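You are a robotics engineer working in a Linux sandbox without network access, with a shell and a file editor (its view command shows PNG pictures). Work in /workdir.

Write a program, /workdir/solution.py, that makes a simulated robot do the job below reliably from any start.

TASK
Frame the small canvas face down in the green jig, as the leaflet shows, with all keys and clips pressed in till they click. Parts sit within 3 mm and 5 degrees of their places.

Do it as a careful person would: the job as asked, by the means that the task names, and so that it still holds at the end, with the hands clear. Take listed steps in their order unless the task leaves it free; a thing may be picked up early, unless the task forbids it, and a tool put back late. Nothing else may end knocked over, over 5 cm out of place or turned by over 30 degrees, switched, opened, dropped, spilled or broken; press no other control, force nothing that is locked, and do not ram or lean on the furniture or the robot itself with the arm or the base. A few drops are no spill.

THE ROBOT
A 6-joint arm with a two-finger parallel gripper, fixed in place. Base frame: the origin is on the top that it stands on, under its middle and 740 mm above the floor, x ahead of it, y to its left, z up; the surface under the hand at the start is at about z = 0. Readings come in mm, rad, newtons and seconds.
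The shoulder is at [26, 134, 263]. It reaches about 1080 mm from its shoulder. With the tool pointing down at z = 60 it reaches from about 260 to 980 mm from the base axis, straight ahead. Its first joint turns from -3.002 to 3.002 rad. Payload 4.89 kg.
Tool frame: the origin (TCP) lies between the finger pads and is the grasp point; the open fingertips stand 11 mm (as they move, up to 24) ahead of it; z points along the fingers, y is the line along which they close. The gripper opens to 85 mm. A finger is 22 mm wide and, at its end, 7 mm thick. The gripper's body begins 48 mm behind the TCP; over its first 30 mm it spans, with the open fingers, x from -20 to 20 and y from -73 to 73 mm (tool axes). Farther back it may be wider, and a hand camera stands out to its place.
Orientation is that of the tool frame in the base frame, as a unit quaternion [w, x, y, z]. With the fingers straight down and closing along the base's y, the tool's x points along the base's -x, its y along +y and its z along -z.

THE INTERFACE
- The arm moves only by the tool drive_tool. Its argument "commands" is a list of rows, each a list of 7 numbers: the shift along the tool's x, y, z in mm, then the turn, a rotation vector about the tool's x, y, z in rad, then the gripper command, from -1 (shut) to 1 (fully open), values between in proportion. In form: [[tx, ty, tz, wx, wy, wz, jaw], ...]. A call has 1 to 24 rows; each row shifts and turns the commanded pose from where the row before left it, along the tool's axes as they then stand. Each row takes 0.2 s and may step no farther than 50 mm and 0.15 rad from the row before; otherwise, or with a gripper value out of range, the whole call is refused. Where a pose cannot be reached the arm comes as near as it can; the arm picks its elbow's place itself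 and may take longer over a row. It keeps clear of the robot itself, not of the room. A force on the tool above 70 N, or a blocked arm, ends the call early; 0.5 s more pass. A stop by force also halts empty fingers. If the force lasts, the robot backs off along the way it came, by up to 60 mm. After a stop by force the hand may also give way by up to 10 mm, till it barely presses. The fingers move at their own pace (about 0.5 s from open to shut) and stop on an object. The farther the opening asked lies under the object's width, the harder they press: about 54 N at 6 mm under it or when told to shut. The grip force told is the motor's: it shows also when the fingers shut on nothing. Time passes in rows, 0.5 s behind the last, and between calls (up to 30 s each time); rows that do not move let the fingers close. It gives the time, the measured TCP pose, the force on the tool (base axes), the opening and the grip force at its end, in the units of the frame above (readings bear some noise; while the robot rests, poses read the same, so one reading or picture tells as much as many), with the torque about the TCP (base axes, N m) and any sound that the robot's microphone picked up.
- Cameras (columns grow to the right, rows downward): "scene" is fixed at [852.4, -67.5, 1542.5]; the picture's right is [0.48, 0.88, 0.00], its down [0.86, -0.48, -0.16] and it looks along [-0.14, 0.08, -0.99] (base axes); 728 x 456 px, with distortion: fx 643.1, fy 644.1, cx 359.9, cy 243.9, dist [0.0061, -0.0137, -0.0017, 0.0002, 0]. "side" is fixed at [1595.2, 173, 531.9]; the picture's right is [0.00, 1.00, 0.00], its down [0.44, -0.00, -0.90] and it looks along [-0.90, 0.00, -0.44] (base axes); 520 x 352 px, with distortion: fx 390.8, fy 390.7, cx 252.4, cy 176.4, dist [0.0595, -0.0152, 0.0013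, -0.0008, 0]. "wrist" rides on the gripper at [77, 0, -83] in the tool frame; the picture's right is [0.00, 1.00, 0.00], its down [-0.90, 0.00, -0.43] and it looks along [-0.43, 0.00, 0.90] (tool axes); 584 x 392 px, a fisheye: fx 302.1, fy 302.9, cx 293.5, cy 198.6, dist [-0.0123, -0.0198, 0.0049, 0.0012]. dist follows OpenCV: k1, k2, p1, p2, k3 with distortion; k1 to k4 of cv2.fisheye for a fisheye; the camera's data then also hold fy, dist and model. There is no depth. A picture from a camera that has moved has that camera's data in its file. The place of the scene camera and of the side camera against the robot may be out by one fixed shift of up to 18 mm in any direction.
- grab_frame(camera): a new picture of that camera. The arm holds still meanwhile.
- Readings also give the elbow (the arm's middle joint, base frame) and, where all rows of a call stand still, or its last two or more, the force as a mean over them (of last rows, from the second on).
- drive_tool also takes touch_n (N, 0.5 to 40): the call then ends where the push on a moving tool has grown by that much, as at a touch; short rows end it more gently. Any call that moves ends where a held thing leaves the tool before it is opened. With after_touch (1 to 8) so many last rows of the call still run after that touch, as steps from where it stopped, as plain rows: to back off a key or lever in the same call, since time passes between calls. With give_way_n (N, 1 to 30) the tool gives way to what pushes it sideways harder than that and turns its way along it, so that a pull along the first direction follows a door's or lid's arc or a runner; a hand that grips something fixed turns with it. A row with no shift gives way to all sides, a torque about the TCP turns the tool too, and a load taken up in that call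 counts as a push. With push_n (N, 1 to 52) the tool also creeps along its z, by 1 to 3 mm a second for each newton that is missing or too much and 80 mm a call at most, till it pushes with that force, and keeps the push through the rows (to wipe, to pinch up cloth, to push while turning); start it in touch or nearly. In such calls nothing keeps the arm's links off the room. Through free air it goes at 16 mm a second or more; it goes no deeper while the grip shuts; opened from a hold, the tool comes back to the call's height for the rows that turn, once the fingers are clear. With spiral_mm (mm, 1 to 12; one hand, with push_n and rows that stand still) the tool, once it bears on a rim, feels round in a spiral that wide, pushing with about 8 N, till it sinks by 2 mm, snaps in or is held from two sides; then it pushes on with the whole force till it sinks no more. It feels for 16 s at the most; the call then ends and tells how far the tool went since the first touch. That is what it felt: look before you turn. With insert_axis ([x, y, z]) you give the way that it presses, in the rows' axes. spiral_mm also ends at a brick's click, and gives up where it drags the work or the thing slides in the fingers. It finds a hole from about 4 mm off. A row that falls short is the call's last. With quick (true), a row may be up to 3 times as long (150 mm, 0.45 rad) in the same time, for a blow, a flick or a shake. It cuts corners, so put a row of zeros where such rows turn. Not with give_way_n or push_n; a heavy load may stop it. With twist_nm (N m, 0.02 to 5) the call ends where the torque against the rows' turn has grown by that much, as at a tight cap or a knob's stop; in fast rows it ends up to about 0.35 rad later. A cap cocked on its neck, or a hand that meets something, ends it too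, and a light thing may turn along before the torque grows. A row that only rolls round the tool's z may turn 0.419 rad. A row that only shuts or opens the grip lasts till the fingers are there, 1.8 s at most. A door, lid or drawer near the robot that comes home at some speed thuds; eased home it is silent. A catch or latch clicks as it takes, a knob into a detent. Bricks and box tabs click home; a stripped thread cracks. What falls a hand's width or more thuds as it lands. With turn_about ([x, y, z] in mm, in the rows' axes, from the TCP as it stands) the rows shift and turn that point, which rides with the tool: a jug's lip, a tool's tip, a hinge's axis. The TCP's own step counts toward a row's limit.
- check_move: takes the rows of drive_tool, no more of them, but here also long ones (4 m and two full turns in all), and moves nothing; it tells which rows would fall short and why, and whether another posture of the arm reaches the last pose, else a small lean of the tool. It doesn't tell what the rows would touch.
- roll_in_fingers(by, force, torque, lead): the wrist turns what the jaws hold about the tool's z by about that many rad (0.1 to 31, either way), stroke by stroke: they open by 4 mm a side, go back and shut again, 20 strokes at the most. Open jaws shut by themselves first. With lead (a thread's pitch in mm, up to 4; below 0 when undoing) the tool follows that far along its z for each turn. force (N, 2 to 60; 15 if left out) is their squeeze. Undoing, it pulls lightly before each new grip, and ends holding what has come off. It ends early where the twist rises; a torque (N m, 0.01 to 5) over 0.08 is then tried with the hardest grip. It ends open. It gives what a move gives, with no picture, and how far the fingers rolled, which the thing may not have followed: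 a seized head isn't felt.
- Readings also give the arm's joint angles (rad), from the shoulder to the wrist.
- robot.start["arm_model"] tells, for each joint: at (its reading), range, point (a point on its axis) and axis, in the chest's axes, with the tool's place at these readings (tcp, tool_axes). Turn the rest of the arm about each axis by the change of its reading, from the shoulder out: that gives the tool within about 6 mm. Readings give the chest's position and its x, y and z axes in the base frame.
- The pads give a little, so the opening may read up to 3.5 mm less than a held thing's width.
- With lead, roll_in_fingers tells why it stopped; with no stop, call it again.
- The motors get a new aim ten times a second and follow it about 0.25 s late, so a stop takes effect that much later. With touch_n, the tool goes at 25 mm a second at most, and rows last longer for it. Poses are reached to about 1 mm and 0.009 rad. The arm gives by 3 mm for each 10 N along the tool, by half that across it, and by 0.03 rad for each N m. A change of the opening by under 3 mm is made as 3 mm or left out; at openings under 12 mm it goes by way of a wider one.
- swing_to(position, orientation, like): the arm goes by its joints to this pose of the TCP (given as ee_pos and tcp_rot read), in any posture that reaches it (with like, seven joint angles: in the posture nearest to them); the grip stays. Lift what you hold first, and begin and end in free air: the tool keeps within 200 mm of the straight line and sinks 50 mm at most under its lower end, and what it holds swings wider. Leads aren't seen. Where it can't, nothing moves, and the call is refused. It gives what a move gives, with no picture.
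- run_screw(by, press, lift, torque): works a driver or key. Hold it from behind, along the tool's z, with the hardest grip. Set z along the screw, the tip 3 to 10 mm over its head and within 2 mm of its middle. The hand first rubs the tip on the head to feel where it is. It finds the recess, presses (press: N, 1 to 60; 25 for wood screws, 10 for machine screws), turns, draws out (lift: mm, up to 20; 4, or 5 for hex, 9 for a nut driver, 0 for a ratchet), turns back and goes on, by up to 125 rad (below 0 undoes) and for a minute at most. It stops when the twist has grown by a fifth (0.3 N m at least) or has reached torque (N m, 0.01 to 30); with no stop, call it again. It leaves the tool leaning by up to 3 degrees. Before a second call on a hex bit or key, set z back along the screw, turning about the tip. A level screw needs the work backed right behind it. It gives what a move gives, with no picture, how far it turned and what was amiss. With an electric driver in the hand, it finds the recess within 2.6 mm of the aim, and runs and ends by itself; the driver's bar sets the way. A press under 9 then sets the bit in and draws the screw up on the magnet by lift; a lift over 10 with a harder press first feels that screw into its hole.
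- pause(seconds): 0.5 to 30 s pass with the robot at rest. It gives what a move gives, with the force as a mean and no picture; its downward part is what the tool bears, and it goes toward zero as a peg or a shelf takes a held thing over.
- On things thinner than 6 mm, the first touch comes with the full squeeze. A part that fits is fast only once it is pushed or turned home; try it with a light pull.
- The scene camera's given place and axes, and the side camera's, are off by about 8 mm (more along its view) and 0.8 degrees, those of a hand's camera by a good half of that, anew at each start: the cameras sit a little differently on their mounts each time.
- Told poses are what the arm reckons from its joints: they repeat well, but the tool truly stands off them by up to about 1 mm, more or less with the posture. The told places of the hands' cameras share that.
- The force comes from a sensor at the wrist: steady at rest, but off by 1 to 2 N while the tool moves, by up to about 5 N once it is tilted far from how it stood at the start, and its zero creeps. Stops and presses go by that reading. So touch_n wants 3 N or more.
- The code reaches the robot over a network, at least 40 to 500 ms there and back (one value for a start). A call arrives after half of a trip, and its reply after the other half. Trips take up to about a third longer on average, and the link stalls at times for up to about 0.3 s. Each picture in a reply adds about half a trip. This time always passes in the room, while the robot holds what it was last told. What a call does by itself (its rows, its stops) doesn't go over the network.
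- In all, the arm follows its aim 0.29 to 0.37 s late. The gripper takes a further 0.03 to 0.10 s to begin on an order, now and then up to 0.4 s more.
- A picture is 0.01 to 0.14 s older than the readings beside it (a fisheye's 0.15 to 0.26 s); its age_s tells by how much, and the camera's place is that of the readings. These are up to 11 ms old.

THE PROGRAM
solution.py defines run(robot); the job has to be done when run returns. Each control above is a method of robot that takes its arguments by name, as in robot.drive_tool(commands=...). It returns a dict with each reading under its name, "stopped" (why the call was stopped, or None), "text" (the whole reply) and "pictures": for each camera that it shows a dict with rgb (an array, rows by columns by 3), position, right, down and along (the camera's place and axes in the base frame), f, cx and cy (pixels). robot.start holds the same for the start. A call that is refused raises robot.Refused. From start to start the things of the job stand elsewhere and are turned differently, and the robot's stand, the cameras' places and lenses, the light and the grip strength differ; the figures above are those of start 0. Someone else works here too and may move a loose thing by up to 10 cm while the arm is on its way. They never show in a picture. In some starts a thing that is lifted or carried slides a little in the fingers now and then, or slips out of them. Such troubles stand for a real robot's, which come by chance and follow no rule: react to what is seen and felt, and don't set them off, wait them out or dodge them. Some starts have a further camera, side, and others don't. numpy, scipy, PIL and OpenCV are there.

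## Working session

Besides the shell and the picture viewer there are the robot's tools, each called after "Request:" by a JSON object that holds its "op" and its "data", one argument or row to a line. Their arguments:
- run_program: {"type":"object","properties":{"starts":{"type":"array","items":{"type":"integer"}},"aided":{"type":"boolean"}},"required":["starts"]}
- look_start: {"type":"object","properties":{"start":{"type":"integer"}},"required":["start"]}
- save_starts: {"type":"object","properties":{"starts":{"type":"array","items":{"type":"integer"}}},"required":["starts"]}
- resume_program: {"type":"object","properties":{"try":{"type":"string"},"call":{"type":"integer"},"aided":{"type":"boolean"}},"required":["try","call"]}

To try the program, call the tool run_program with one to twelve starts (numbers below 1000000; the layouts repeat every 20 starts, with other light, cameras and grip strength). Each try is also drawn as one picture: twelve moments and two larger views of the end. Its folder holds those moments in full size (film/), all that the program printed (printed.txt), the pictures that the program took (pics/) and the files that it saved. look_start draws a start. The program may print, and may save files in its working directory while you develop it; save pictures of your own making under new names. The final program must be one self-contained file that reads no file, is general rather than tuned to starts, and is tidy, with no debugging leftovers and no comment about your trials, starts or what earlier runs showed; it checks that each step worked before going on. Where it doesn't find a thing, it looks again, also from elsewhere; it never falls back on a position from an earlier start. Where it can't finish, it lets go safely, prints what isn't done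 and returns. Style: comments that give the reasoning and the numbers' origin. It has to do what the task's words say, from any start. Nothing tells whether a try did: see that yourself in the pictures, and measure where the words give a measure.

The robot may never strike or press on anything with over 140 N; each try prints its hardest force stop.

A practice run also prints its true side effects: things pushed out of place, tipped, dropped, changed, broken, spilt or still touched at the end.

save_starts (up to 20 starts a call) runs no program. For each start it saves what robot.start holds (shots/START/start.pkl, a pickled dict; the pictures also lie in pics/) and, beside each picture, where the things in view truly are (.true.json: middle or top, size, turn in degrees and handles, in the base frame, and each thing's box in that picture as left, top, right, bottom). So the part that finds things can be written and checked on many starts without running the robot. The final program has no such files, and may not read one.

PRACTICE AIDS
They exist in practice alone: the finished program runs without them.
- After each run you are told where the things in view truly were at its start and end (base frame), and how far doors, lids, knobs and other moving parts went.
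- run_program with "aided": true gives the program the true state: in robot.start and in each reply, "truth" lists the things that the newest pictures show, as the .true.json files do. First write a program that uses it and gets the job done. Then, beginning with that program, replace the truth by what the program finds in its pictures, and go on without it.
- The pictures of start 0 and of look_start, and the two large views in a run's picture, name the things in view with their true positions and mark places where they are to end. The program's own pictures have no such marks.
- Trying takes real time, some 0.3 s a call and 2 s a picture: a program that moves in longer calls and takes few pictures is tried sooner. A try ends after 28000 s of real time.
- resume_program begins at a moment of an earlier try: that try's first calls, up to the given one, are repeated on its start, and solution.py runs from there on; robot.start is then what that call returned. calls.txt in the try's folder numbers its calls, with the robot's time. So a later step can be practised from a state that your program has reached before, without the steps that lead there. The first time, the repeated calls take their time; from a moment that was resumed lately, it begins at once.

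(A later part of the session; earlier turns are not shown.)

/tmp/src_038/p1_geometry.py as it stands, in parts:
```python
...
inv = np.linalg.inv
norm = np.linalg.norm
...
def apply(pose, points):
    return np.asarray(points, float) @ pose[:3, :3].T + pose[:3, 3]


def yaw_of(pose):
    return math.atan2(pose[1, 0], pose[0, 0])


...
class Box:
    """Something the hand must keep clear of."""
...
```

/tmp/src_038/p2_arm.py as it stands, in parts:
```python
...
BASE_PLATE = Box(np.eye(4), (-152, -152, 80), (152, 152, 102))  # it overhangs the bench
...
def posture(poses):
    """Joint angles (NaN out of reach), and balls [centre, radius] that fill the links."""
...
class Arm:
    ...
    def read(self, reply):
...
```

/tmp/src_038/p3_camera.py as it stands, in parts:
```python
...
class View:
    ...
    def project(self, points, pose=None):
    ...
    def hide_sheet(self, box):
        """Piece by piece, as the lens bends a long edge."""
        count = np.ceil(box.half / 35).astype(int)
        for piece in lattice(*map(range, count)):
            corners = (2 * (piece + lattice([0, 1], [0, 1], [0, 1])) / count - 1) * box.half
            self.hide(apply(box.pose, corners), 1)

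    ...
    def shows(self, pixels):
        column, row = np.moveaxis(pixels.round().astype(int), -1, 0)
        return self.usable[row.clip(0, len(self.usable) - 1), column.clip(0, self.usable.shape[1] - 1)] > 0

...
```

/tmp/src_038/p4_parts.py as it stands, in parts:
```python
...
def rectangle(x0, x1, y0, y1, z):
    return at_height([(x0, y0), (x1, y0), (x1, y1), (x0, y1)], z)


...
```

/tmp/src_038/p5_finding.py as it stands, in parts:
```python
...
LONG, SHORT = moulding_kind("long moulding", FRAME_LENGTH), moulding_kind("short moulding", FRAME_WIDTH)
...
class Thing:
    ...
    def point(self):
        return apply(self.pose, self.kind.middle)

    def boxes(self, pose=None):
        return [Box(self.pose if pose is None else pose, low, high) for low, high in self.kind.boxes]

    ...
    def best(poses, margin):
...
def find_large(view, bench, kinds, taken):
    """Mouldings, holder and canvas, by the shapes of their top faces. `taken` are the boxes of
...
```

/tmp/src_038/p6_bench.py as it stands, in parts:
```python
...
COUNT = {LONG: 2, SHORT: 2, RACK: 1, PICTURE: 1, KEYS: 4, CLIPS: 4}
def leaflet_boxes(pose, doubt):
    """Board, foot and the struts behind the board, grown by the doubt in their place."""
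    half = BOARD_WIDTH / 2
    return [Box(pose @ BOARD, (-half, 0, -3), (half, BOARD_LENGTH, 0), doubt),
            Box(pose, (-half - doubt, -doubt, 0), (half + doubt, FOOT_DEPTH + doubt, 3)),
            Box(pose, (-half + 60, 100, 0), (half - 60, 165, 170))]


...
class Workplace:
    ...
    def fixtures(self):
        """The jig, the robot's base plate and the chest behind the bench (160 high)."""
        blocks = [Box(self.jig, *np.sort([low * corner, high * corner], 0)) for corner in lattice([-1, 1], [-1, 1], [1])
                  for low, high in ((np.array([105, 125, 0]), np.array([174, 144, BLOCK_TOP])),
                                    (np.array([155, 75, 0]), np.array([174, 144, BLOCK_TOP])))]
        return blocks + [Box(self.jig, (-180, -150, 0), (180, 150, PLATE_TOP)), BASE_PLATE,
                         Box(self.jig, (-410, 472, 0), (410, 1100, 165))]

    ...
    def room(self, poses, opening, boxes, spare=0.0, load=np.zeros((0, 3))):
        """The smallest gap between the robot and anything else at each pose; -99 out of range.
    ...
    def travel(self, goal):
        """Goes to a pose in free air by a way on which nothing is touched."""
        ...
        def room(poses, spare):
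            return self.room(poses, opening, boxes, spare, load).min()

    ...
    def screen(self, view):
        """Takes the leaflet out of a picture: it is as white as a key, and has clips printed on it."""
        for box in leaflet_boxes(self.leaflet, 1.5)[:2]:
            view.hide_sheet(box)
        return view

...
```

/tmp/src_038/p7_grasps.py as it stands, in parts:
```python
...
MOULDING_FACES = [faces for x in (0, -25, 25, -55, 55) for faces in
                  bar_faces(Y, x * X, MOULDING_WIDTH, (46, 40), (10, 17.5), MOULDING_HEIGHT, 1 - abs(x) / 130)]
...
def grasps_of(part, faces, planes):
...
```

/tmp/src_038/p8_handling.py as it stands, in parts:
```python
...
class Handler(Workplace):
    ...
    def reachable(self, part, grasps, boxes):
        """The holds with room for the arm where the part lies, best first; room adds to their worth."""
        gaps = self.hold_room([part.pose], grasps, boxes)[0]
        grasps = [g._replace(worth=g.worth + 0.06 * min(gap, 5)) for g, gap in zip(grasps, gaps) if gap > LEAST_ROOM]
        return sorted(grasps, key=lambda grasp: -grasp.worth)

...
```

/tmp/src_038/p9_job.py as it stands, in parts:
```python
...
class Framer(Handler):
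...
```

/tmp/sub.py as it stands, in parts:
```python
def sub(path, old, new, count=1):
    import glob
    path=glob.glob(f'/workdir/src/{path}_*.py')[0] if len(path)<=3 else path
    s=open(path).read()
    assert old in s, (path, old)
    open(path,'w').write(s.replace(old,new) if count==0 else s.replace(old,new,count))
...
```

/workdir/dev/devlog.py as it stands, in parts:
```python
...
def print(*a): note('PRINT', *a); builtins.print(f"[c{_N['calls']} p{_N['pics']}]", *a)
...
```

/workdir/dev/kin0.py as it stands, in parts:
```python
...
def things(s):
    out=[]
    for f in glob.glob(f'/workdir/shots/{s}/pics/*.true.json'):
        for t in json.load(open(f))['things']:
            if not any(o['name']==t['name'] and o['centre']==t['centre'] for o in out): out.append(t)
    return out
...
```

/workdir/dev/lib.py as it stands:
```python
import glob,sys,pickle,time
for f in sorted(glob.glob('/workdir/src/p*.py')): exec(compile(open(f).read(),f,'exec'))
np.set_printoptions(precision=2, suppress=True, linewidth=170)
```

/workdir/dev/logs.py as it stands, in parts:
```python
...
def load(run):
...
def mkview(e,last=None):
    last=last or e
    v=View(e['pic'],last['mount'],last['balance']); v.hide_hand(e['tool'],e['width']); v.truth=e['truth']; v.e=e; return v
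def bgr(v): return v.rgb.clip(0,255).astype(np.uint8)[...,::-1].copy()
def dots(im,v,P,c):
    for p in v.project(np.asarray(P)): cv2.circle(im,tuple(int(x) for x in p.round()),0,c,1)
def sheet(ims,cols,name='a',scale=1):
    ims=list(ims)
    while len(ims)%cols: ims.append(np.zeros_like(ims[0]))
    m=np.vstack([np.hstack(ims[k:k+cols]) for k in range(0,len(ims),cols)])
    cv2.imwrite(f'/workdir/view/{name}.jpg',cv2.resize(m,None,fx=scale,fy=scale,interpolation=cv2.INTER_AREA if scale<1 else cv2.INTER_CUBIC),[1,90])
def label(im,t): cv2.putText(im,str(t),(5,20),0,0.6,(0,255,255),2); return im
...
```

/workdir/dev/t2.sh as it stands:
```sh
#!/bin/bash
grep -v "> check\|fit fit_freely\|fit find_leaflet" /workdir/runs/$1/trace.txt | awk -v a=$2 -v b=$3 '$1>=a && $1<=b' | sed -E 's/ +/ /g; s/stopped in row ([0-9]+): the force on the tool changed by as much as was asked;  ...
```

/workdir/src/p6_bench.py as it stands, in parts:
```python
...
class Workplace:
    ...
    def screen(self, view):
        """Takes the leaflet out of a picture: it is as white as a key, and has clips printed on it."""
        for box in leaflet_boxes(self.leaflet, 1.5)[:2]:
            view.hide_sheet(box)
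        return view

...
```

```bash
cd /workdir; dev/t2.sh 038_start45 175 400 150; echo; dev/t2.sh 038_start46 185 225 150; echo; dev/t2.sh 038_start40 405 470 150
```

```text
176 p28 = True [138.8 0.3 12.6]/90.0 F [-1.4 0.4 1.5] M [-0.16 -0.2 0.11] w 33.9
183 p29 fit check_frame 0.81 [0.7 0.2 0. 0. 0. 0.2]
183 p29 fit check_frame 0.94 [-0.1 -0.7 0. 0. 0. -0. ]
183 p29 fit check_frame 0.78 [ 0.8 -0.1 0. 0. 0. 0.1]
183 p29 fill <seat short moulding [-138. -0.]>
187 p30 search_near 
191 p31 PRINT trying again: a short moulding was not where it had been
191 p31 recover a shor
191 p31 fill <seat short moulding [-138. -0.]>
199 p33 search_near 
203 p34 PRINT trying again: a short moulding was not where it had been
203 p34 recover a shor
203 p34 fill <seat short moulding [-138. -0.]>
211 p36 search_near 
215 p37 PRINT trying again: a short moulding was not where it had been
215 p37 recover a shor
215 p37 fill <seat short moulding [-138. -0.]>
307 p59 search_near 
311 p60 PRINT trying again: a short moulding was not where it had been
311 p60 recover a shor
311 p60 fill <seat short moulding [-138. -0.]>
340 p67 search_near 
344 p68 PRINT trying again: a short moulding was not where it had been
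344 p68 recover a shor
344 p68 fill <seat short moulding [-138. -0.]>
356 p71 search_near 
360 p72 PRINT trying again: a short moulding was not where it had been
360 p72 recover a shor
360 p72 fill <seat short moulding [-138. -0.]>
368 p74 take <short moulding [-510. 31. 12.] m0.72 f0> <g o46 w1.04>
374 p75 fit take 1.00 [-0.6 0.2 0. 0. 0. -0. ]
374 p75 close_on <short moulding [-510. 32. 12.] m0.72 f0> <g o46 w1.04>
381 p75 = [-513.5 31.5 -0. ]/-85.5 F [-0.67 0.03 1.18] M [-0.08 -0.49 0.12] w 33.9
381 p75 lay_moulding [-138. -0. 12.]/-90.0
387 p76 fit bring 0.98 [ 0.8 -0.7 0.9 0. -0.1 -0.1]
387 p76 held: truth - est [ 0.3 -0.4 -0.2] yaw -45.0 -45.5 tilt 0
396 p76 = True [-138.1 0.1 12.6]/-90.1 F [-0.6 0.1 -0.4] M [ 0. -0.2 0.06] w 33.9

187 p29 fit check_frame 0.81 [ 0.3 -0.8 0. 0. 0. 0. ]
187 p29 fit check_frame 0.95 [-0.4 -0.1 0. 0. 0. -0.2]
187 p29 fit check_frame 0.78 [ 0.9 -0.5 0. 0. 0. 0.1]
187 p29 fill <seat short moulding [-138. -0.]>
191 p30 take <short moulding [-488. -44. 12.] m0.87 f0> <g o46 w1.22>
196 p31 fit take 0.00 [0. 0. 0. 0. 0. 0.]
196 p31 PRINT trying again: a short moulding was not where it had been
196 p31 recover a shor
196 p31 fill <seat short moulding [-138. -0.]>
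201 p32 search_near 
205 p33 PRINT trying again: a short moulding was not where it had been
205 p33 recover a shor
205 p33 fill <seat short moulding [-138. -0.]>
209 p34 take <short moulding [-538. -37. 12.] m0.89 f0> <g o46 w1.22>
214 p35 fit take 1.00 [ 0. -0.1 0. 0. 0. 0. ]
214 p35 close_on <short moulding [-538. -37. 12.] m0.89 f0> <g o46 w1.22>
222 p35 = [-541.7 -38.2 0. ]/-75.1 F [ 0.37 -0.02 0.94] M [-0.01 -0.03 0.02] w 34.0
222 p35 lay_moulding [-138. 0. 12.]/-90.0

408 p46 = False [137.2 0. 16.6]/90.1 F [-8.4 -0.7 11.3] M [-0.23 -0.16 0.01] w 34.0
409 p46 PRINT trying again: a short moulding did not go into its place
409 p46 recover a shor
410 p46 set_down [380. 320. 0.]/-44.9
415 p47 fit bring 1.00 [-0.3 0.9 1.3 -0. 2.4 0.1]
415 p47 held: truth - est [-2.1 0.8 1.2] yaw 0.0 -0.1 tilt 3
423 p47 fill <seat short moulding [138. -0.]>
430 p48 take <short moulding [-235. -2. 12.] m0.87 f0.5> <g o46 w1.22>
435 p49 fit take 0.00 [0. 0. 0. 0. 0. 0.]
435 p49 PRINT trying again: a short moulding was not where it had been
435 p49 recover a shor
435 p49 fill <seat short moulding [138. -0.]>
440 p50 search_near 
444 p51 PRINT trying again: a short moulding was not where it had been
444 p51 recover a shor
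444 p51 fill <seat short moulding [138. -0.]>
448 p52 take <short moulding [-251. -56. 12.] m0.82 f0> <g o46 w1.22>
453 p53 fit take 1.00 [-1.7 0.2 0. 0. 0. 0.1]
453 p53 close_on <short moulding [-250. -54. 12.] m0.82 f0> <g o46 w1.22>
461 p53 = [-253.6 -54.1 0. ]/-89.9 F [ 0.38 -0.09 1.62] M [-0.27 -0.06 -0.05] w 34.0
461 p53 lay_moulding [138. -0. 12.]/90.0
466 p54 fit bring 0.95 [ 0.2 -1. -0.2 0. 0.1 -0. ]
466 p54 held: truth - est [-0.5 0.6 0.7] yaw 135.0 135.0 tilt 1
```

```bash
cd /workdir; export OMP_NUM_THREADS=1 OPENBLAS_NUM_THREADS=1; grep -n "" runs/038_start57/calls.txt | sed -n '780,790p' | cut -c1-260; dev/t2.sh 038_start57 795 880 170; python3 dev/logs.py 038_start57 "[19,82,83,84,85,86,87,88,116]" 3 0.8; ls runs/038_start57
```

```text
780:780 1313.5 s drive_tool
781:781 1314.8 s drive_tool
782:782 1315.1 s grab_frame
783:783 1324.9 s drive_tool
784:784 1325.2 s check_move
785:785 1329.7 s drive_tool
786:786 1330.1 s check_move
787:787 1332.3 s drive_tool
788:788 1333.5 s drive_tool
789:789 1333.9 s grab_frame
790:790 1335.6 s check_move
799 p89 fit take 0.93 [ 0.1 0. 0.8 0. 1.3 -0. ]
799 p89 fit take 0.88 [-0.1 0. -0.5 0. -0.5 0. ]
799 p89 close_on <clip [ 24. 109. 43.] m0.85 f0> <g o26 w0.57>
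806 p89 = [ 17.1 116.3 43. ]/-54.3 F [ 0.75 0.04 -0.28] M [-0.03 0.15 -0.01] w 13.7
810 p90 fit stand_clip 1.00 [ 0. -0.4 0. 0. 0. -0. ]
810 p90 sink [ -0.1 105.1 37. ]/-30.0 13.0 1.5 
816 p90 > TOUCH r7 [526.8 164.6 64.8] [-0.3 -0.2 -1.9]
817 p90 > TOUCH r7 [527.3 165. 63.3] [0.2 0.6 0. ]
818 p90 > stopped in row 3: it sank and bears again, or is held from two sides; the c [527.9 165.7 63.4] [-0.2 -0.1 -0.5]
818 p90 = False [ 0.5 105. 43.5]/-30.2 F [-0.27 0.01 3.41] M [ 0.18 -0.01 0.05] w 13.7
823 p91 fit stand_clip 1.00 [ 0.6 -0.3 0. 0. 0. -0. ]
823 p91 sink [ 0.2 105. 37. ]/-30.0 13.0 1.5 
829 p91 > TOUCH r7 [527.8 165.3 65.1] [ 0.2 -0.5 -1.5]
830 p91 > TOUCH r8 [527.5 165.6 63.3] [0.1 0.2 0.5]
831 p91 > stopped in row 3: it sank and bears again, or is held from two sides; the c [527.7 164.5 56.1] [ 0.3 -0.3 -1.2]
831 p91 = True [ 0.2 105.5 37.7]/-29.1 F [ 0.24 -0.94 1.97] M [0.21 0. 0. ] w 13.2
837 p92 tab 16.0 [0. 0.84] [([532.0, 188.0, 38.0], 16.0, 0)]
837 p92 turn_clip <clip [ 9. 102. 38.] m0.95 f0> [ -0.1 106.5 37. ]/-90.0
839 p92 close_on <clip [ 9. 102. 38.] m0.95 f0> <g o26 w1.27>
845 p92 = [ 0.1 106.8 37. ]/-28.9 F [ 0.46 -0.45 -0.55] M [-0.03 0.06 -0.01] w 13.9
852 p93 tab -48.8 [0.12 0.38] [([529.0, 178.0, 38.0], -48.0, 0)]
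852 p93 turn_clip <clip [-1. 96. 38.] m0.95 f0> [ -0.3 106.1 37. ]/-90.0
854 p93 close_on <clip [-1. 96. 38.] m0.95 f0> <g o26 w1.27>
863 p93 = [ -0.3 106.1 37. ]/-93.6 F [ 0.57 -0.02 -0.85] M [-0.01 0.13 -0.01] w 13.9
870 p94 tab -44.5 [-0.05 0.22] [([529.0, 178.0, 38.0], -44.0, 0)]
870 p94 press 
878 p94 > snap [522.2 185.3 70.9] [-6.8 -1.3 26.4]
879 p94 = True -1.099 F [ 0.4 -0.5 -1.3] M [ 0.06 0.06 -0.01] w 0.0
879 p94 fill <seat clip [ 0. -106.]>
calls.txt
film
film.png
log.pkl
pics
printed.txt
solution.py
trace.txt
```

View /workdir/view/a.jpg

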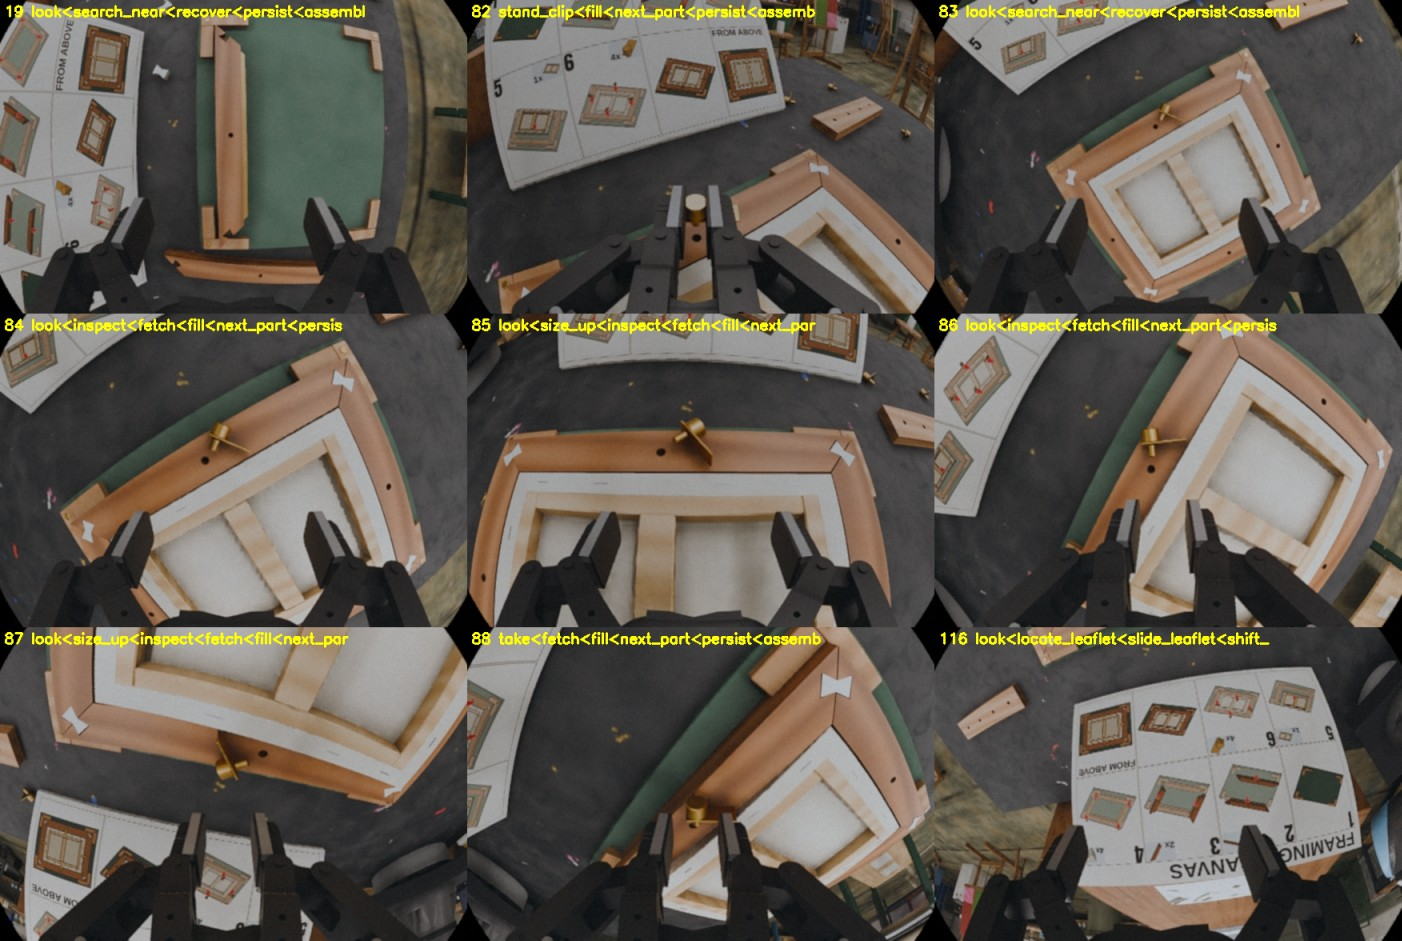

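```bash
cd /workdir; export OMP_NUM_THREADS=1 OPENBLAS_NUM_THREADS=1; cat dev/lib.py; cat > /tmp/a1.py <<'E'
exec(open('/workdir/dev/logs.py').read().split("if __name__")[0])
L=load('038_start57')
for i in (84,85,86,87,88):
    e=L[i]; print(i,e['call'],e['tool'][:3,3].round(1), 'z',e['tool'][:3,2].round(2),'joints',posture(e['tool'][None])[0].round(2), e['width'])
print(apply(inv(L[85]['jig']),[[539.5,237.7,87.5]]))
print(L[85]['leaflet'][:3,3])
E
python3 /tmp/a1.py; ls /workdir/dev
```

```text
import glob,sys,pickle,time
for f in sorted(glob.glob('/workdir/src/p*.py')): exec(compile(open(f).read(),f,'exec'))
np.set_printoptions(precision=2, suppress=True, linewidth=170)
84 778 [548.2 158.1 115.8] z [-0.08  0.3  -0.95] joints [[-0.1   0.36  2.1   2.34  1.28  1.2 ]] 85.2
85 782 [583.5 156.8  52.6] z [-0.58  0.58 -0.57] joints [[-0.18  0.83  1.55  1.51  1.08  0.38]] 85.2
86 789 [524.5 157.8 115.1] z [ 0.08  0.3  -0.95] joints [[-0.11  0.29  2.28  2.61  1.26  1.73]] 26.4
87 794 [530.9 206.9 109.4] z [-0.32  0.19 -0.93] joints [[ 0.05  0.45  1.91  2.04  1.36 -2.61]] 26.4
88 799 [529.5 224.   87.3] z [-0.04 -0.25 -0.97] joints [[0.29 0.48 1.98 2.35 1.8  2.03]] 26.4
[[ 49.48 130.17  87.5 ]]
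[438.61 323.94   0.  ]
base.py
benchshow.py
build.sh
c0.npy
c1.npy
c5.npy
cache.py
calib0.py
cast.pkl
clipbench.py
clipfit0.py
clipset.py
col.py
crops.py
det.py
devlog.py
dims.py
dims2.py
edge.py
edge0.py
ex1.py
ex10.py
ex11.py
ex12.py
ex2.py
ex3.py
ex4.py
ex5.py
ex6.py
ex7.py
ex8.py
ex9.py
exlib.py
fake.py
fake2.py
fit5.py
jigs.pkl
kin0.py
lay.py
layouts.pkl
leafdbg.py
lib.py
logs.py
mont.py
plan.py
resume.py
sim.py
sinks.py
small0.py
t1.py
t2.py
t2.sh
t3.py
tr.sh
undist.py
why.py
```

```bash
cd /workdir; export OMP_NUM_THREADS=1 OPENBLAS_NUM_THREADS=1; cat > /tmp/a1.py <<'E'
exec(open('/workdir/dev/logs.py').read().split("if __name__")[0])
L=load('038_start57')
class R:
    start=dict(tcp_rot=[0,0,1,0],ee_pos=[600,200,300],wrist_force=[0,0,0],moment=[0,0,0],gripper_width=26,stopped=None)
    class Refused(Exception): pass
def mk(e):
    f=Framer(R); KIND={k.name:k for k in COUNT}
    f.jig, f.leaflet, f.mount, f.gain, f.frame, f.leaflet_home, f.doubt = e['jig'], e['leaflet'], e['mount'], e['balance'], e['frame'], e['home'], 4.0
    for name, pose, placed, match in e['things']:
        t = Thing(KIND[name], pose, match, None); t.placed = placed; f.things.append(t)
    f.arm.aim=f.arm.pose=e['tool']; f.arm.can_follow=lambda p:True
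    return f
f=mk(L[86]); f.arm.aim=f.arm.pose=L[85]['tool']
def follow(path):
    path=np.array(path); j=posture(path)[0]; r=f.room(path,26,f.boxes())
    for p,jj,rr in zip(path,j,r): print(p[:3,3].round(1),p[:3,2].round(2),jj.round(2),round(rr,1))
f.arm.follow=follow
f.travel(L[88]['tool'])
for t in f.things: print(t.kind.name,t.point.round(),t.placed,round(t.match,2))
E
python3 /tmp/a1.py; ls runs/038_start57/film runs/038_start57/pics | head -40
```

```text
[583.5 156.8  65.6] [-0.58  0.58 -0.57] [-0.18  0.81  1.55  1.49  1.08  0.38] 7.0
[583.5 156.8  78.6] [-0.58  0.58 -0.57] [-0.18  0.79  1.54  1.47  1.08  0.38] 20.0
[583.5 156.8  78.6] [-0.58  0.58 -0.57] [-0.18  0.79  1.54  1.47  1.08  0.38] 20.0
[573.7 164.4  81.8] [-0.59  0.5  -0.63] [-0.14  0.75  1.58  1.52  1.14  0.51] 20.5
[565.2 171.   84.6] [-0.59  0.42 -0.69] [-0.1   0.71  1.61  1.58  1.2   0.64] 20.0
[557.9 176.8  87. ] [-0.58  0.35 -0.74] [-0.06  0.68  1.64  1.63  1.26  0.77] 14.7
[551.9 182.1  88.7] [-0.56  0.27 -0.78] [-0.03  0.64  1.67  1.69  1.31  0.9 ] 12.1
[547.  186.9  89.9] [-0.53  0.19 -0.83] [0.01 0.61 1.71 1.75 1.37 1.03] 11.4
[543.1 191.5  90.4] [-0.49  0.12 -0.87] [0.05 0.59 1.74 1.82 1.43 1.16] 10.9
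[540.  196.   90.3] [-0.44  0.05 -0.9 ] [0.08 0.56 1.77 1.89 1.48 1.29] 10.5
[537.6 200.4  89.8] [-0.38 -0.01 -0.92] [0.12 0.54 1.81 1.96 1.54 1.42] 10.2
[535.7 205.   89. ] [-0.32 -0.07 -0.94] [0.16 0.52 1.84 2.03 1.59 1.54] 10.2
[534.2 209.6  89.4] [-0.25 -0.13 -0.96] [0.19 0.51 1.88 2.11 1.65 1.67] 12.0
[532.7 214.3  89.3] [-0.19 -0.18 -0.97] [0.23 0.5  1.91 2.19 1.7  1.79] 13.9
[531.2 219.1  88.6] [-0.11 -0.22 -0.97] [0.26 0.49 1.95 2.27 1.75 1.91] 15.1
[529.5 224.   87.3] [-0.04 -0.25 -0.97] [0.29 0.48 1.98 2.35 1.8  2.03] 15.8
[529.5 224.   87.3] [-0.04 -0.25 -0.97] [0.29 0.48 1.98 2.35 1.8  2.03] 15.8
canvas [596. 110.  27.] True 0.95
key [575. -64.  28.] True 0.95
key [618. 284.  28.] True 0.95
clip holder [726. 488.   8.] False 1.0
key [770. 131.  28.] True 0.95
key [422.  89.  28.] True 0.95
clip [605. 498.   7.] False 0.98
clip [717. 617.   7.] False 0.98
clip [845. 468.   7.] False 0.9
long moulding [671.  37.  24.] True 0.95
short moulding [691. 206.  24.] True 0.95
long moulding [523. 185.  24.] True 0.95
short moulding [500.  16.  24.] True 0.95
clip [536. 204.  43.] False 0.86
runs/038_start57/film:
00_0s.png
01_51s.png
02_110s.png
03_180s.png
04_283s.png
05_435s.png
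06_667s.png
07_824s.png
08_1015s.png
09_1257s.png
10_1636s.png
11_2004s.png

runs/038_start57/pics:
000_scene.json
000_scene.png
000_side.json
000_side.png
000_wrist.json
000_wrist.png
007_wrist.json
007_wrist.png
011_wrist.json
011_wrist.png
015_wrist.json
015_wrist.png
021_wrist.json
021_wrist.png
028_wrist.json
028_wrist.png
033_wrist.json
033_wrist.png
038_wrist.json
038_wrist.png
043_wrist.json
043_wrist.png
048_wrist.json
048_wrist.png
055_wrist.json
```

```bash
cd /workdir; export OMP_NUM_THREADS=1 OPENBLAS_NUM_THREADS=1; cat runs/03[4-8]*/trace.txt | grep -a " > " | grep -av "> check" | sed -E 's/.* > //; s/\[.*//; s/stopped in row [0-9]+//' | sort | uniq -c | sort -rn | cut -c1-150; grep -a "> pop" runs/*/trace.txt | cut -c1-150; python3 dev/logs.py 038_start45 "[29,30,31,32,33,34,35,36,58,66,70,73]" 4 0.6
```

```text
    323  : the force on the tool changed by as much as was asked; th 
    191 snap  
     42  : it sank and bears again, or is held from two sides; the c 
     22  : the force on the tool changed by as much as was asked; t 
     16  : the held thing left the tool; the commanded pose is now t 
      6  : the held thing left the tool; the commanded pose is now  
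      5  : the force on the tool passed its limit at 70 N (the readi 
      3 snap : the force on the tool passed its limit at 70 N (the readi 
      1 pop  
runs/038_start57/trace.txt: 785   1330 p86      > pop  [539.5 237.7  87.5] [ 0.3  0.  -0.9]
```

View /workdir/view/a.jpg

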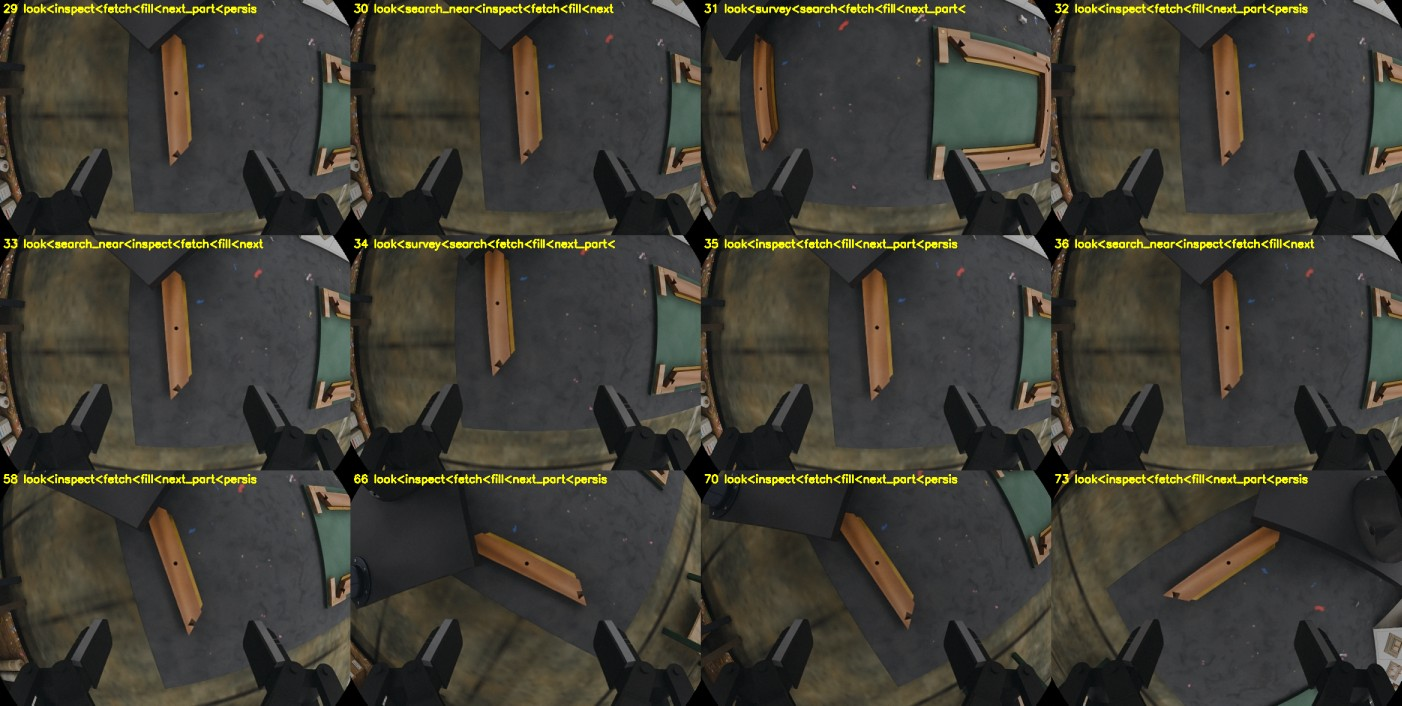

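```bash
cd /workdir; export OMP_NUM_THREADS=1 OPENBLAS_NUM_THREADS=1; cat /tmp/sub.py; cat > /tmp/mk.py <<'E'
exec(open('/workdir/dev/logs.py').read().split("if __name__")[0])
class R:
    start=dict(tcp_rot=[0,0,1,0],ee_pos=[600,200,300],wrist_force=[0,0,0],moment=[0,0,0],gripper_width=26,stopped=None)
    class Refused(Exception): pass
def mk(e):
    f=Framer(R); KIND={k.name:k for k in COUNT}
    f.jig, f.leaflet, f.mount, f.gain, f.frame, f.leaflet_home, f.doubt = e['jig'], e['leaflet'], e['mount'], e['balance'], e['frame'], e['home'], 4.0
    for name, pose, placed, match in e['things']:
        t = Thing(KIND[name], pose, match, None); t.placed = placed; f.things.append(t)
    f.arm.aim=f.arm.pose=e['tool']; f.arm.can_follow=lambda p:True; f.arm.opening=f.arm.width=e['width']
    return f
E
cp /tmp/mk.py dev/mk.py
cat > /tmp/a2.py <<'E'
exec(open('/tmp/mk.py').read())
L=load('038_start45'); ims=[]
for i in (29,30,32,35,58,66,70,73):
    f=mk(L[i]); v=f.screen(mkview(L[i]))
    a=[(t.kind.name,round(t.match,2)) for t in find_large(v,f.jig,[LONG,SHORT],f.fixtures()[:8])]
    v.hide_sheet(BASE_PLATE); 
    b=[(t.kind.name,round(t.match,2),t.point.round()) for t in find_large(v,f.jig,[LONG,SHORT],f.fixtures()[:8])]
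    print(i,a,b)
    im=bgr(v); im[v.usable==0,2]+=40; ims.append(im)
sheet(ims[3:7],2)
L=load('038_start57'); f=mk(L[19]); v=f.screen(mkview(L[19]))
_fo=fit_outline
def fit_outline(o,p,*a,**k):
    r=_fo(o,p,*a,**k); print('  ',(inv(f.jig)@p)[:3,3].round(1),round(math.degrees(yaw_of(inv(f.jig)@p)),1),'->',(inv(f.jig)@r[0])[:3,3].round(1),round(math.degrees(yaw_of(inv(f.jig)@r[0])),1),r[0][2,:3],round(r[1],2)); return r
print([(t.kind.name,round(t.match,2),t.point.round()) for t in find_large(v,f.jig,[LONG],f.fixtures()[:8])])
print([(t['name'],apply(inv(f.jig),t['centre']).round(),t['yaw'],t['tilt']) for t in v.truth if 'mould' in t['name']])
E
python3 /tmp/a2.py
```

```text
def sub(path, old, new, count=1):
    import glob
    path=glob.glob(f'/workdir/src/{path}_*.py')[0] if len(path)<=3 else path
    s=open(path).read()
    assert old in s, (path, old)
    open(path,'w').write(s.replace(old,new) if count==0 else s.replace(old,new,count))
def between(path, a, b, new):
    import glob
    path=glob.glob(f'/workdir/src/{path}_*.py')[0] if len(path)<=3 else path
    s=open(path).read(); i=s.index(a); j=s.index(b,i+1) if b else len(s)
    open(path,'w').write(s[:i]+new+s[j:])
29 [] []
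30 [] []
32 [] []
35 [] []
58 [] []
66 [] []
70 [] []
73 [('short moulding', np.float64(0.72))] [('short moulding', np.float64(0.72), array([ 215., -229.,   12.]))]
   [-10.1 101.    0. ] 180.0 -> [-14.5 103.8   0. ] -179.0 [0. 0. 1.] 0.45
   [-14.5 103.8   0. ] -179.0 -> [ -8.4 103.6   4.8] -178.6 [0.14 0.01 0.99] 0.56
   [-10.1 101.    0. ] -0.0 -> [-4.8 99.1  0. ] -2.4 [0. 0. 1.] 0.26
   [-4.8 99.1  0. ] -2.4 -> [ -5.7 100.   19.8] -1.3 [-0.05  0.02  1.  ] 0.35
[]
[('long frame moulding', array([-225.,   54.,   12.]), 128.0, 0), ('short frame moulding', array([-388.,    1.,   12.]), 141.0, 0), ('long frame moulding', array([-4., 98., 29.]), -134.0, 3), ('short frame moulding', array([-486.,   15.,   12.]), -54.0, 0)]
```

View /workdir/view/a.jpg

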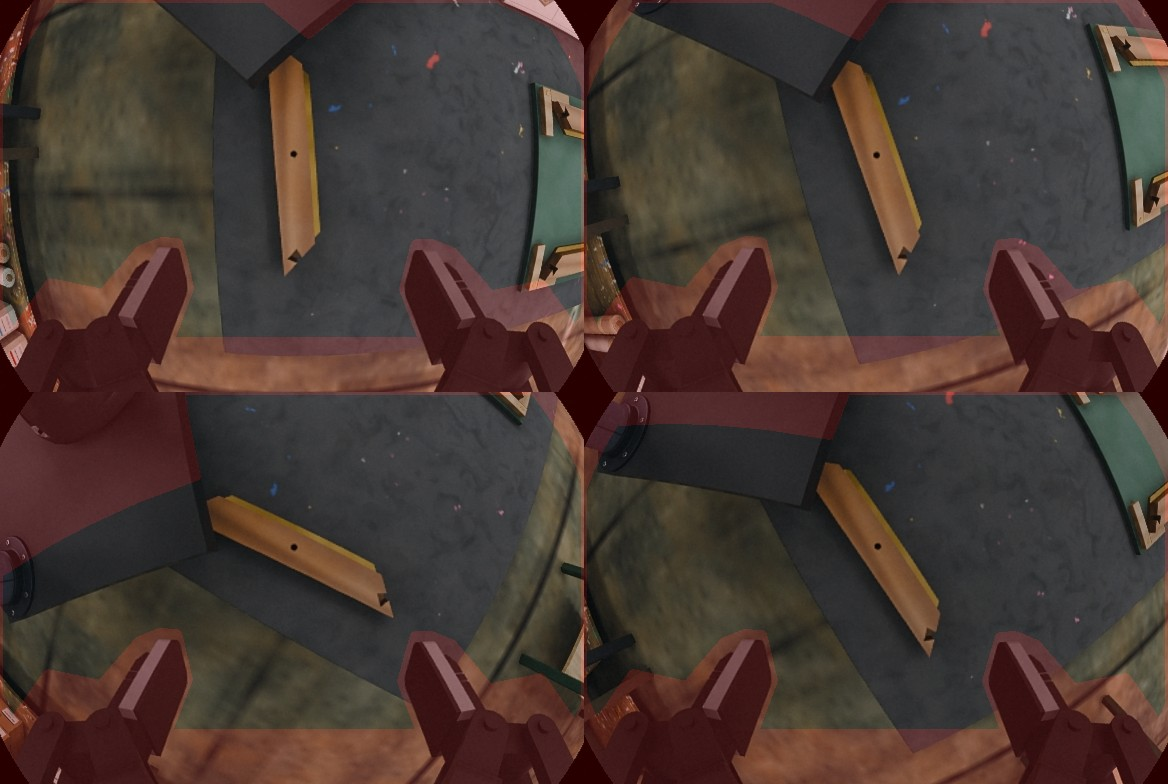

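```bash
cd /workdir; export OMP_NUM_THREADS=1 OPENBLAS_NUM_THREADS=1; cat > /tmp/a3.py <<'E'
exec(open('/tmp/mk.py').read())
from scipy.optimize import least_squares
L=load('038_start45')
V=[mkview(L[i]) for i in (35,58,66,70)]
top=np.array([(250,80),(817-584,95),(207,552-392),(805-584,506-392)])
r=least_squares(lambda p:np.concatenate([v.project(p)-t for v,t in zip(V,top)]),[150,-150,100]); print(r.x,r.fun)
# same overlay in other starts
ims=[]
for run in ['038_start45','038_start40','038_start50','038_start53','038_start57','038_start46','038_start49','038_start56','038_start44']:
    L=load(run); best=None
    for e in L[:45]:
        v=mkview(e); P=np.array([[152,-152,102],[152,152,102],[152,0,102]]); s=v.shows(v.project(P)).sum()-0.002*norm(v.pose[:3,3]-P[2])-0.002*norm(v.project(P[2])-v.middle)
        if best is None or s>best[0]: best=s,v
    v=best[1]; im=cv2.convertScaleAbs(bgr(v),alpha=1.8)
    for h,c in ((152,(0,0,255)),(200,(0,255,0))):
        R=rectangle(-152,152,-h,h,102)
        for a,b in zip(R,np.roll(R,1,0)): dots(im,v,np.linspace(a,b,60),c)
    ims.append(label(im,run))
sheet(ims,3,scale=.85)
E
python3 /tmp/a3.py
```

```text
[ 101.42 -200.73  -81.23] [ 0.24  1.74 -1.66  1.26  0.82 -3.15 -2.09 -0.73]
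```

View /workdir/view/a.jpg

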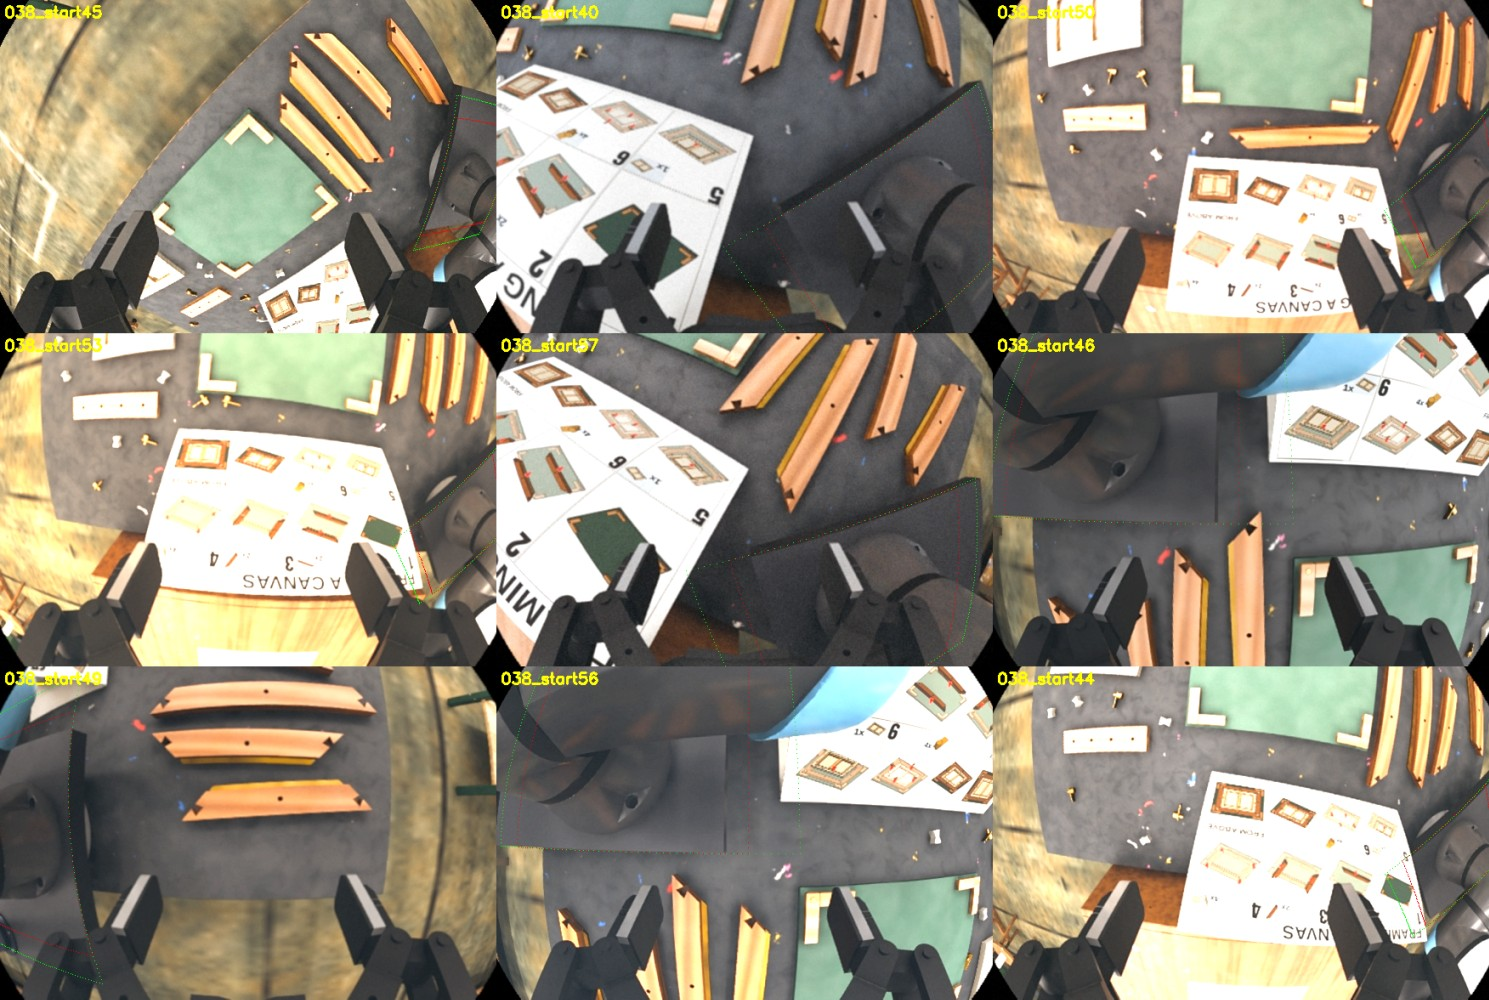

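```bash
cd /workdir; export OMP_NUM_THREADS=1 OPENBLAS_NUM_THREADS=1; cat > /tmp/a3.py <<'E'
exec(open('/tmp/mk.py').read())
from scipy.optimize import least_squares
def pick(run):
    L=load(run); best=None
    for e in L[:45]:
        v=mkview(e); P=np.array([[152,-152,102],[152,152,102],[152,0,102]]); s=v.shows(v.project(P)).sum()-0.002*norm(v.pose[:3,3]-P[2])-0.002*norm(v.project(P[2])-v.middle)
        if best is None or s>best[0]: best=s,v
    return best[1]
L=load('038_start45')
V=[mkview(L[i]) for i in (35,58,66,70)]
top=[(250,80),(817-584,95),(207,552-392),(805-584,506-392)]
V+=[pick('038_start40'),pick('038_start57')]; top+=[np.array((978-496,82))/.85,np.array((976-496,478-333))/.85]
r=least_squares(lambda p:np.concatenate([v.project(p)-t for v,t in zip(V,top)]),[150,-200,100]); print(r.x,r.fun)
V=[pick('038_start46'),pick('038_start56'),pick('038_start40'),pick('038_start49')]; top=np.array([(1217-993,521-333),(725-496,852-666),(783-496,213),(73,731-666)])/.85
r=least_squares(lambda p:np.concatenate([v.project(p)-t for v,t in zip(V,top)]),[150,120,100]); print(r.x,r.fun)
E
python3 /tmp/a3.py; grep -n BASE_PLATE src/*
```

```text
[ 150.52 -214.76   93.69] [-0.94  0.56 -2.42  0.81  1.87 -3.18 -2.28 -1.11 -0.65 -0.76 -0.59 -1.77]
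[149.96 130.63  94.08] [-2.69  0.39 -0.1  -1.56 -0.81  0.7   1.72 -2.38]
src/p2_arm.py:14:BASE_PLATE = Box(np.eye(4), (-152, -152, 80), (152, 152, 102))  # it overhangs the bench
src/p2_arm.py:106:    return np.all((off - radii > 95) & (BASE_PLATE.gap(centres) - radii > 30), 1)
src/p6_bench.py:45:        return blocks + [Box(self.jig, (-180, -150, 0), (180, 150, PLATE_TOP)), BASE_PLATE,
src/p6_bench.py:210:            return min(box.gap(ray).min() for box in leaflet_boxes(self.leaflet, 4) + [BASE_PLATE]) < 4
```

```bash
cd /workdir; export OMP_NUM_THREADS=1 OPENBLAS_NUM_THREADS=1; python3 - <<'E'
exec(open('/tmp/sub.py').read())
sub('p2',"BASE_PLATE = Box(np.eye(4), (-152, -152, 80), (152, 152, 102))  # it overhangs the bench","BASE_PLATE = Box(np.eye(4), (-152, -217, 74), (152, 150, 100))  # it overhangs the bench")
sub('p6','''        """Takes the leaflet out of a picture: it is as white as a key, and has clips printed on it."""
        for box in leaflet_boxes(self.leaflet, 1.5)[:2]:''','''        """Takes the leaflet out of a picture: it is as white as a key, and has clips printed on it.
        The base plate goes too, as it may hide a moulding's end."""
        for box in leaflet_boxes(self.leaflet, 1.5)[:2] + [BASE_PLATE]:''')
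E
cat > /tmp/a4.py <<'E'
exec(open('/tmp/mk.py').read())
L=load('038_start45')
for i in (29,30,32,35,58,66,70,73):
    f=mk(L[i]); t0=time.time(); v=f.screen(mkview(L[i])); t0=time.time()-t0
    print(i,round(t0,3),[(t.kind.name,round(t.match,2),t.point.round()) for t in find_large(v,f.jig,[LONG,SHORT],f.fixtures()[:8])])
for run in sorted(glob.glob('/workdir/runs/03[78]*')):
    L=load(run.split('/')[-1])
    for i,e in enumerate(L):
        if e['by'].startswith('take') and e['tool'][0,3]<420 and e['tool'][1,3]<-120:
            f=mk(e); 
            t=min((t for t in f.things if t.kind in (LONG,SHORT)),key=lambda t:norm(t.point-e['tool'][:3,3]))
            g=f.reachable(t,grasps_of(t,MOULDING_FACES,[]),f.boxes(t))
            print(run[-7:],i,t.point.round(),f.room([e['tool']],e['width'],f.boxes(t)).round(1),len(g),g and round(g[0].worth,2))
E
python3 /tmp/a4.py
```

```text
29 0.02 [('short moulding', np.float64(0.85), array([ 215., -229.,   12.]))]
30 0.012 [('short moulding', np.float64(0.85), array([ 215., -229.,   12.]))]
32 0.012 [('short moulding', np.float64(0.85), array([ 215., -229.,   12.]))]
35 0.013 [('short moulding', np.float64(0.85), array([ 215., -229.,   12.]))]
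58 0.02 []
66 0.015 []
70 0.019 []
73 0.015 [('short moulding', np.float64(0.88), array([ 215., -229.,   12.]))]
start35 28 [ 403. -134.   12.] [25.] 68 1.22
start35 37 [ 334. -175.   12.] [50.] 58 1.22
start35 41 [ 258. -264.   12.] [50.] 96 1.22
start35 44 [ 259. -262.   12.] [50.] 96 1.22
start37 29 [ 321. -162.   12.] [46.6] 56 1.22
start37 33 [ 241. -222.   12.] [50.] 56 1.04
start38 34 [ 344. -170.   12.] [50.] 58 1.22
start38 38 [ 237. -272.   12.] [50.] 80 1.22
start38 42 [ 263. -193.   12.] [50.] 60 1.04
start39 36 [ 237. -250.   12.] [-99.] 82 1.22
start40 26 [ 387. -137.   12.] [16.8] 64 1.11
start40 30 [ 266. -260.   12.] [50.] 96 1.22
start40 35 [ 297. -135.   12.] [50.] 42 0.94
start40 40 [ 412. -134.   12.] [30.4] 70 1.22
start40 43 [ 412. -133.   12.] [30.2] 68 1.22
start41 26 [ 331. -181.   12.] [50.] 58 1.22
start41 31 [ 275. -254.   12.] [50.] 100 1.22
start43 39 [ 318. -176.   12.] [50.] 54 1.22
start43 44 [ 231. -244.   12.] [50.] 54 1.04
start48 30 [ 323. -170.   12.] [34.6] 54 1.22
start48 35 [ 258. -189.   12.] [50.] 58 0.94
start40 25 [ 386. -137.   12.] [16.3] 64 1.11
start40 33 [ 265. -258.   12.] [50.] 96 1.22
start40 38 [ 297. -135.   12.] [50.] 42 0.94
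start40 43 [ 414. -135.   12.] [29.2] 72 1.22
start42 26 [ 306. -116.   12.] [49.] 42 0.94
start42 30 [ 252. -322.   12.] [50.] 112 1.22
start42 32 [ 273. -205.   12.] [50.] 70 1.04
start42 36 [ 192. -364.   12.] [50.] 130 1.22
start44 33 [ 279. -290.   12.] [50.] 116 1.22
start44 37 [ 296. -143.   12.] [50.] 46 1.04
start45 26 [ 366. -205.   12.] [50.] 82 1.22
start45 74 [ 215. -229.   12.] [50.] 58 1.04
start46 34 [ 382. -137.   12.] [50.] 122 1.22
start50 27 [ 248. -218.   12.] [41.5] 74 1.04
start50 31 [ 288. -139.   12.] [50.] 42 0.94
start53 25 [ 398. -130.   12.] [28.6] 68 1.22
start53 29 [ 351. -198.   12.] [45.9] 60 1.22
start53 33 [ 271. -259.   12.] [50.] 88 1.22
start55 27 [ 404. -134.   12.] [30.6] 68 1.22
start55 31 [ 336. -176.   12.] [50.] 58 1.22
start55 35 [ 259. -265.   12.] [50.] 96 1.22
start57 43 [ 321. -162.   12.] [47.3] 56 1.22
start57 46 [ 241. -220.   12.] [50.] 56 1.04
start57 50 [ 323. -159.   12.] [45.8] 56 1.22
```

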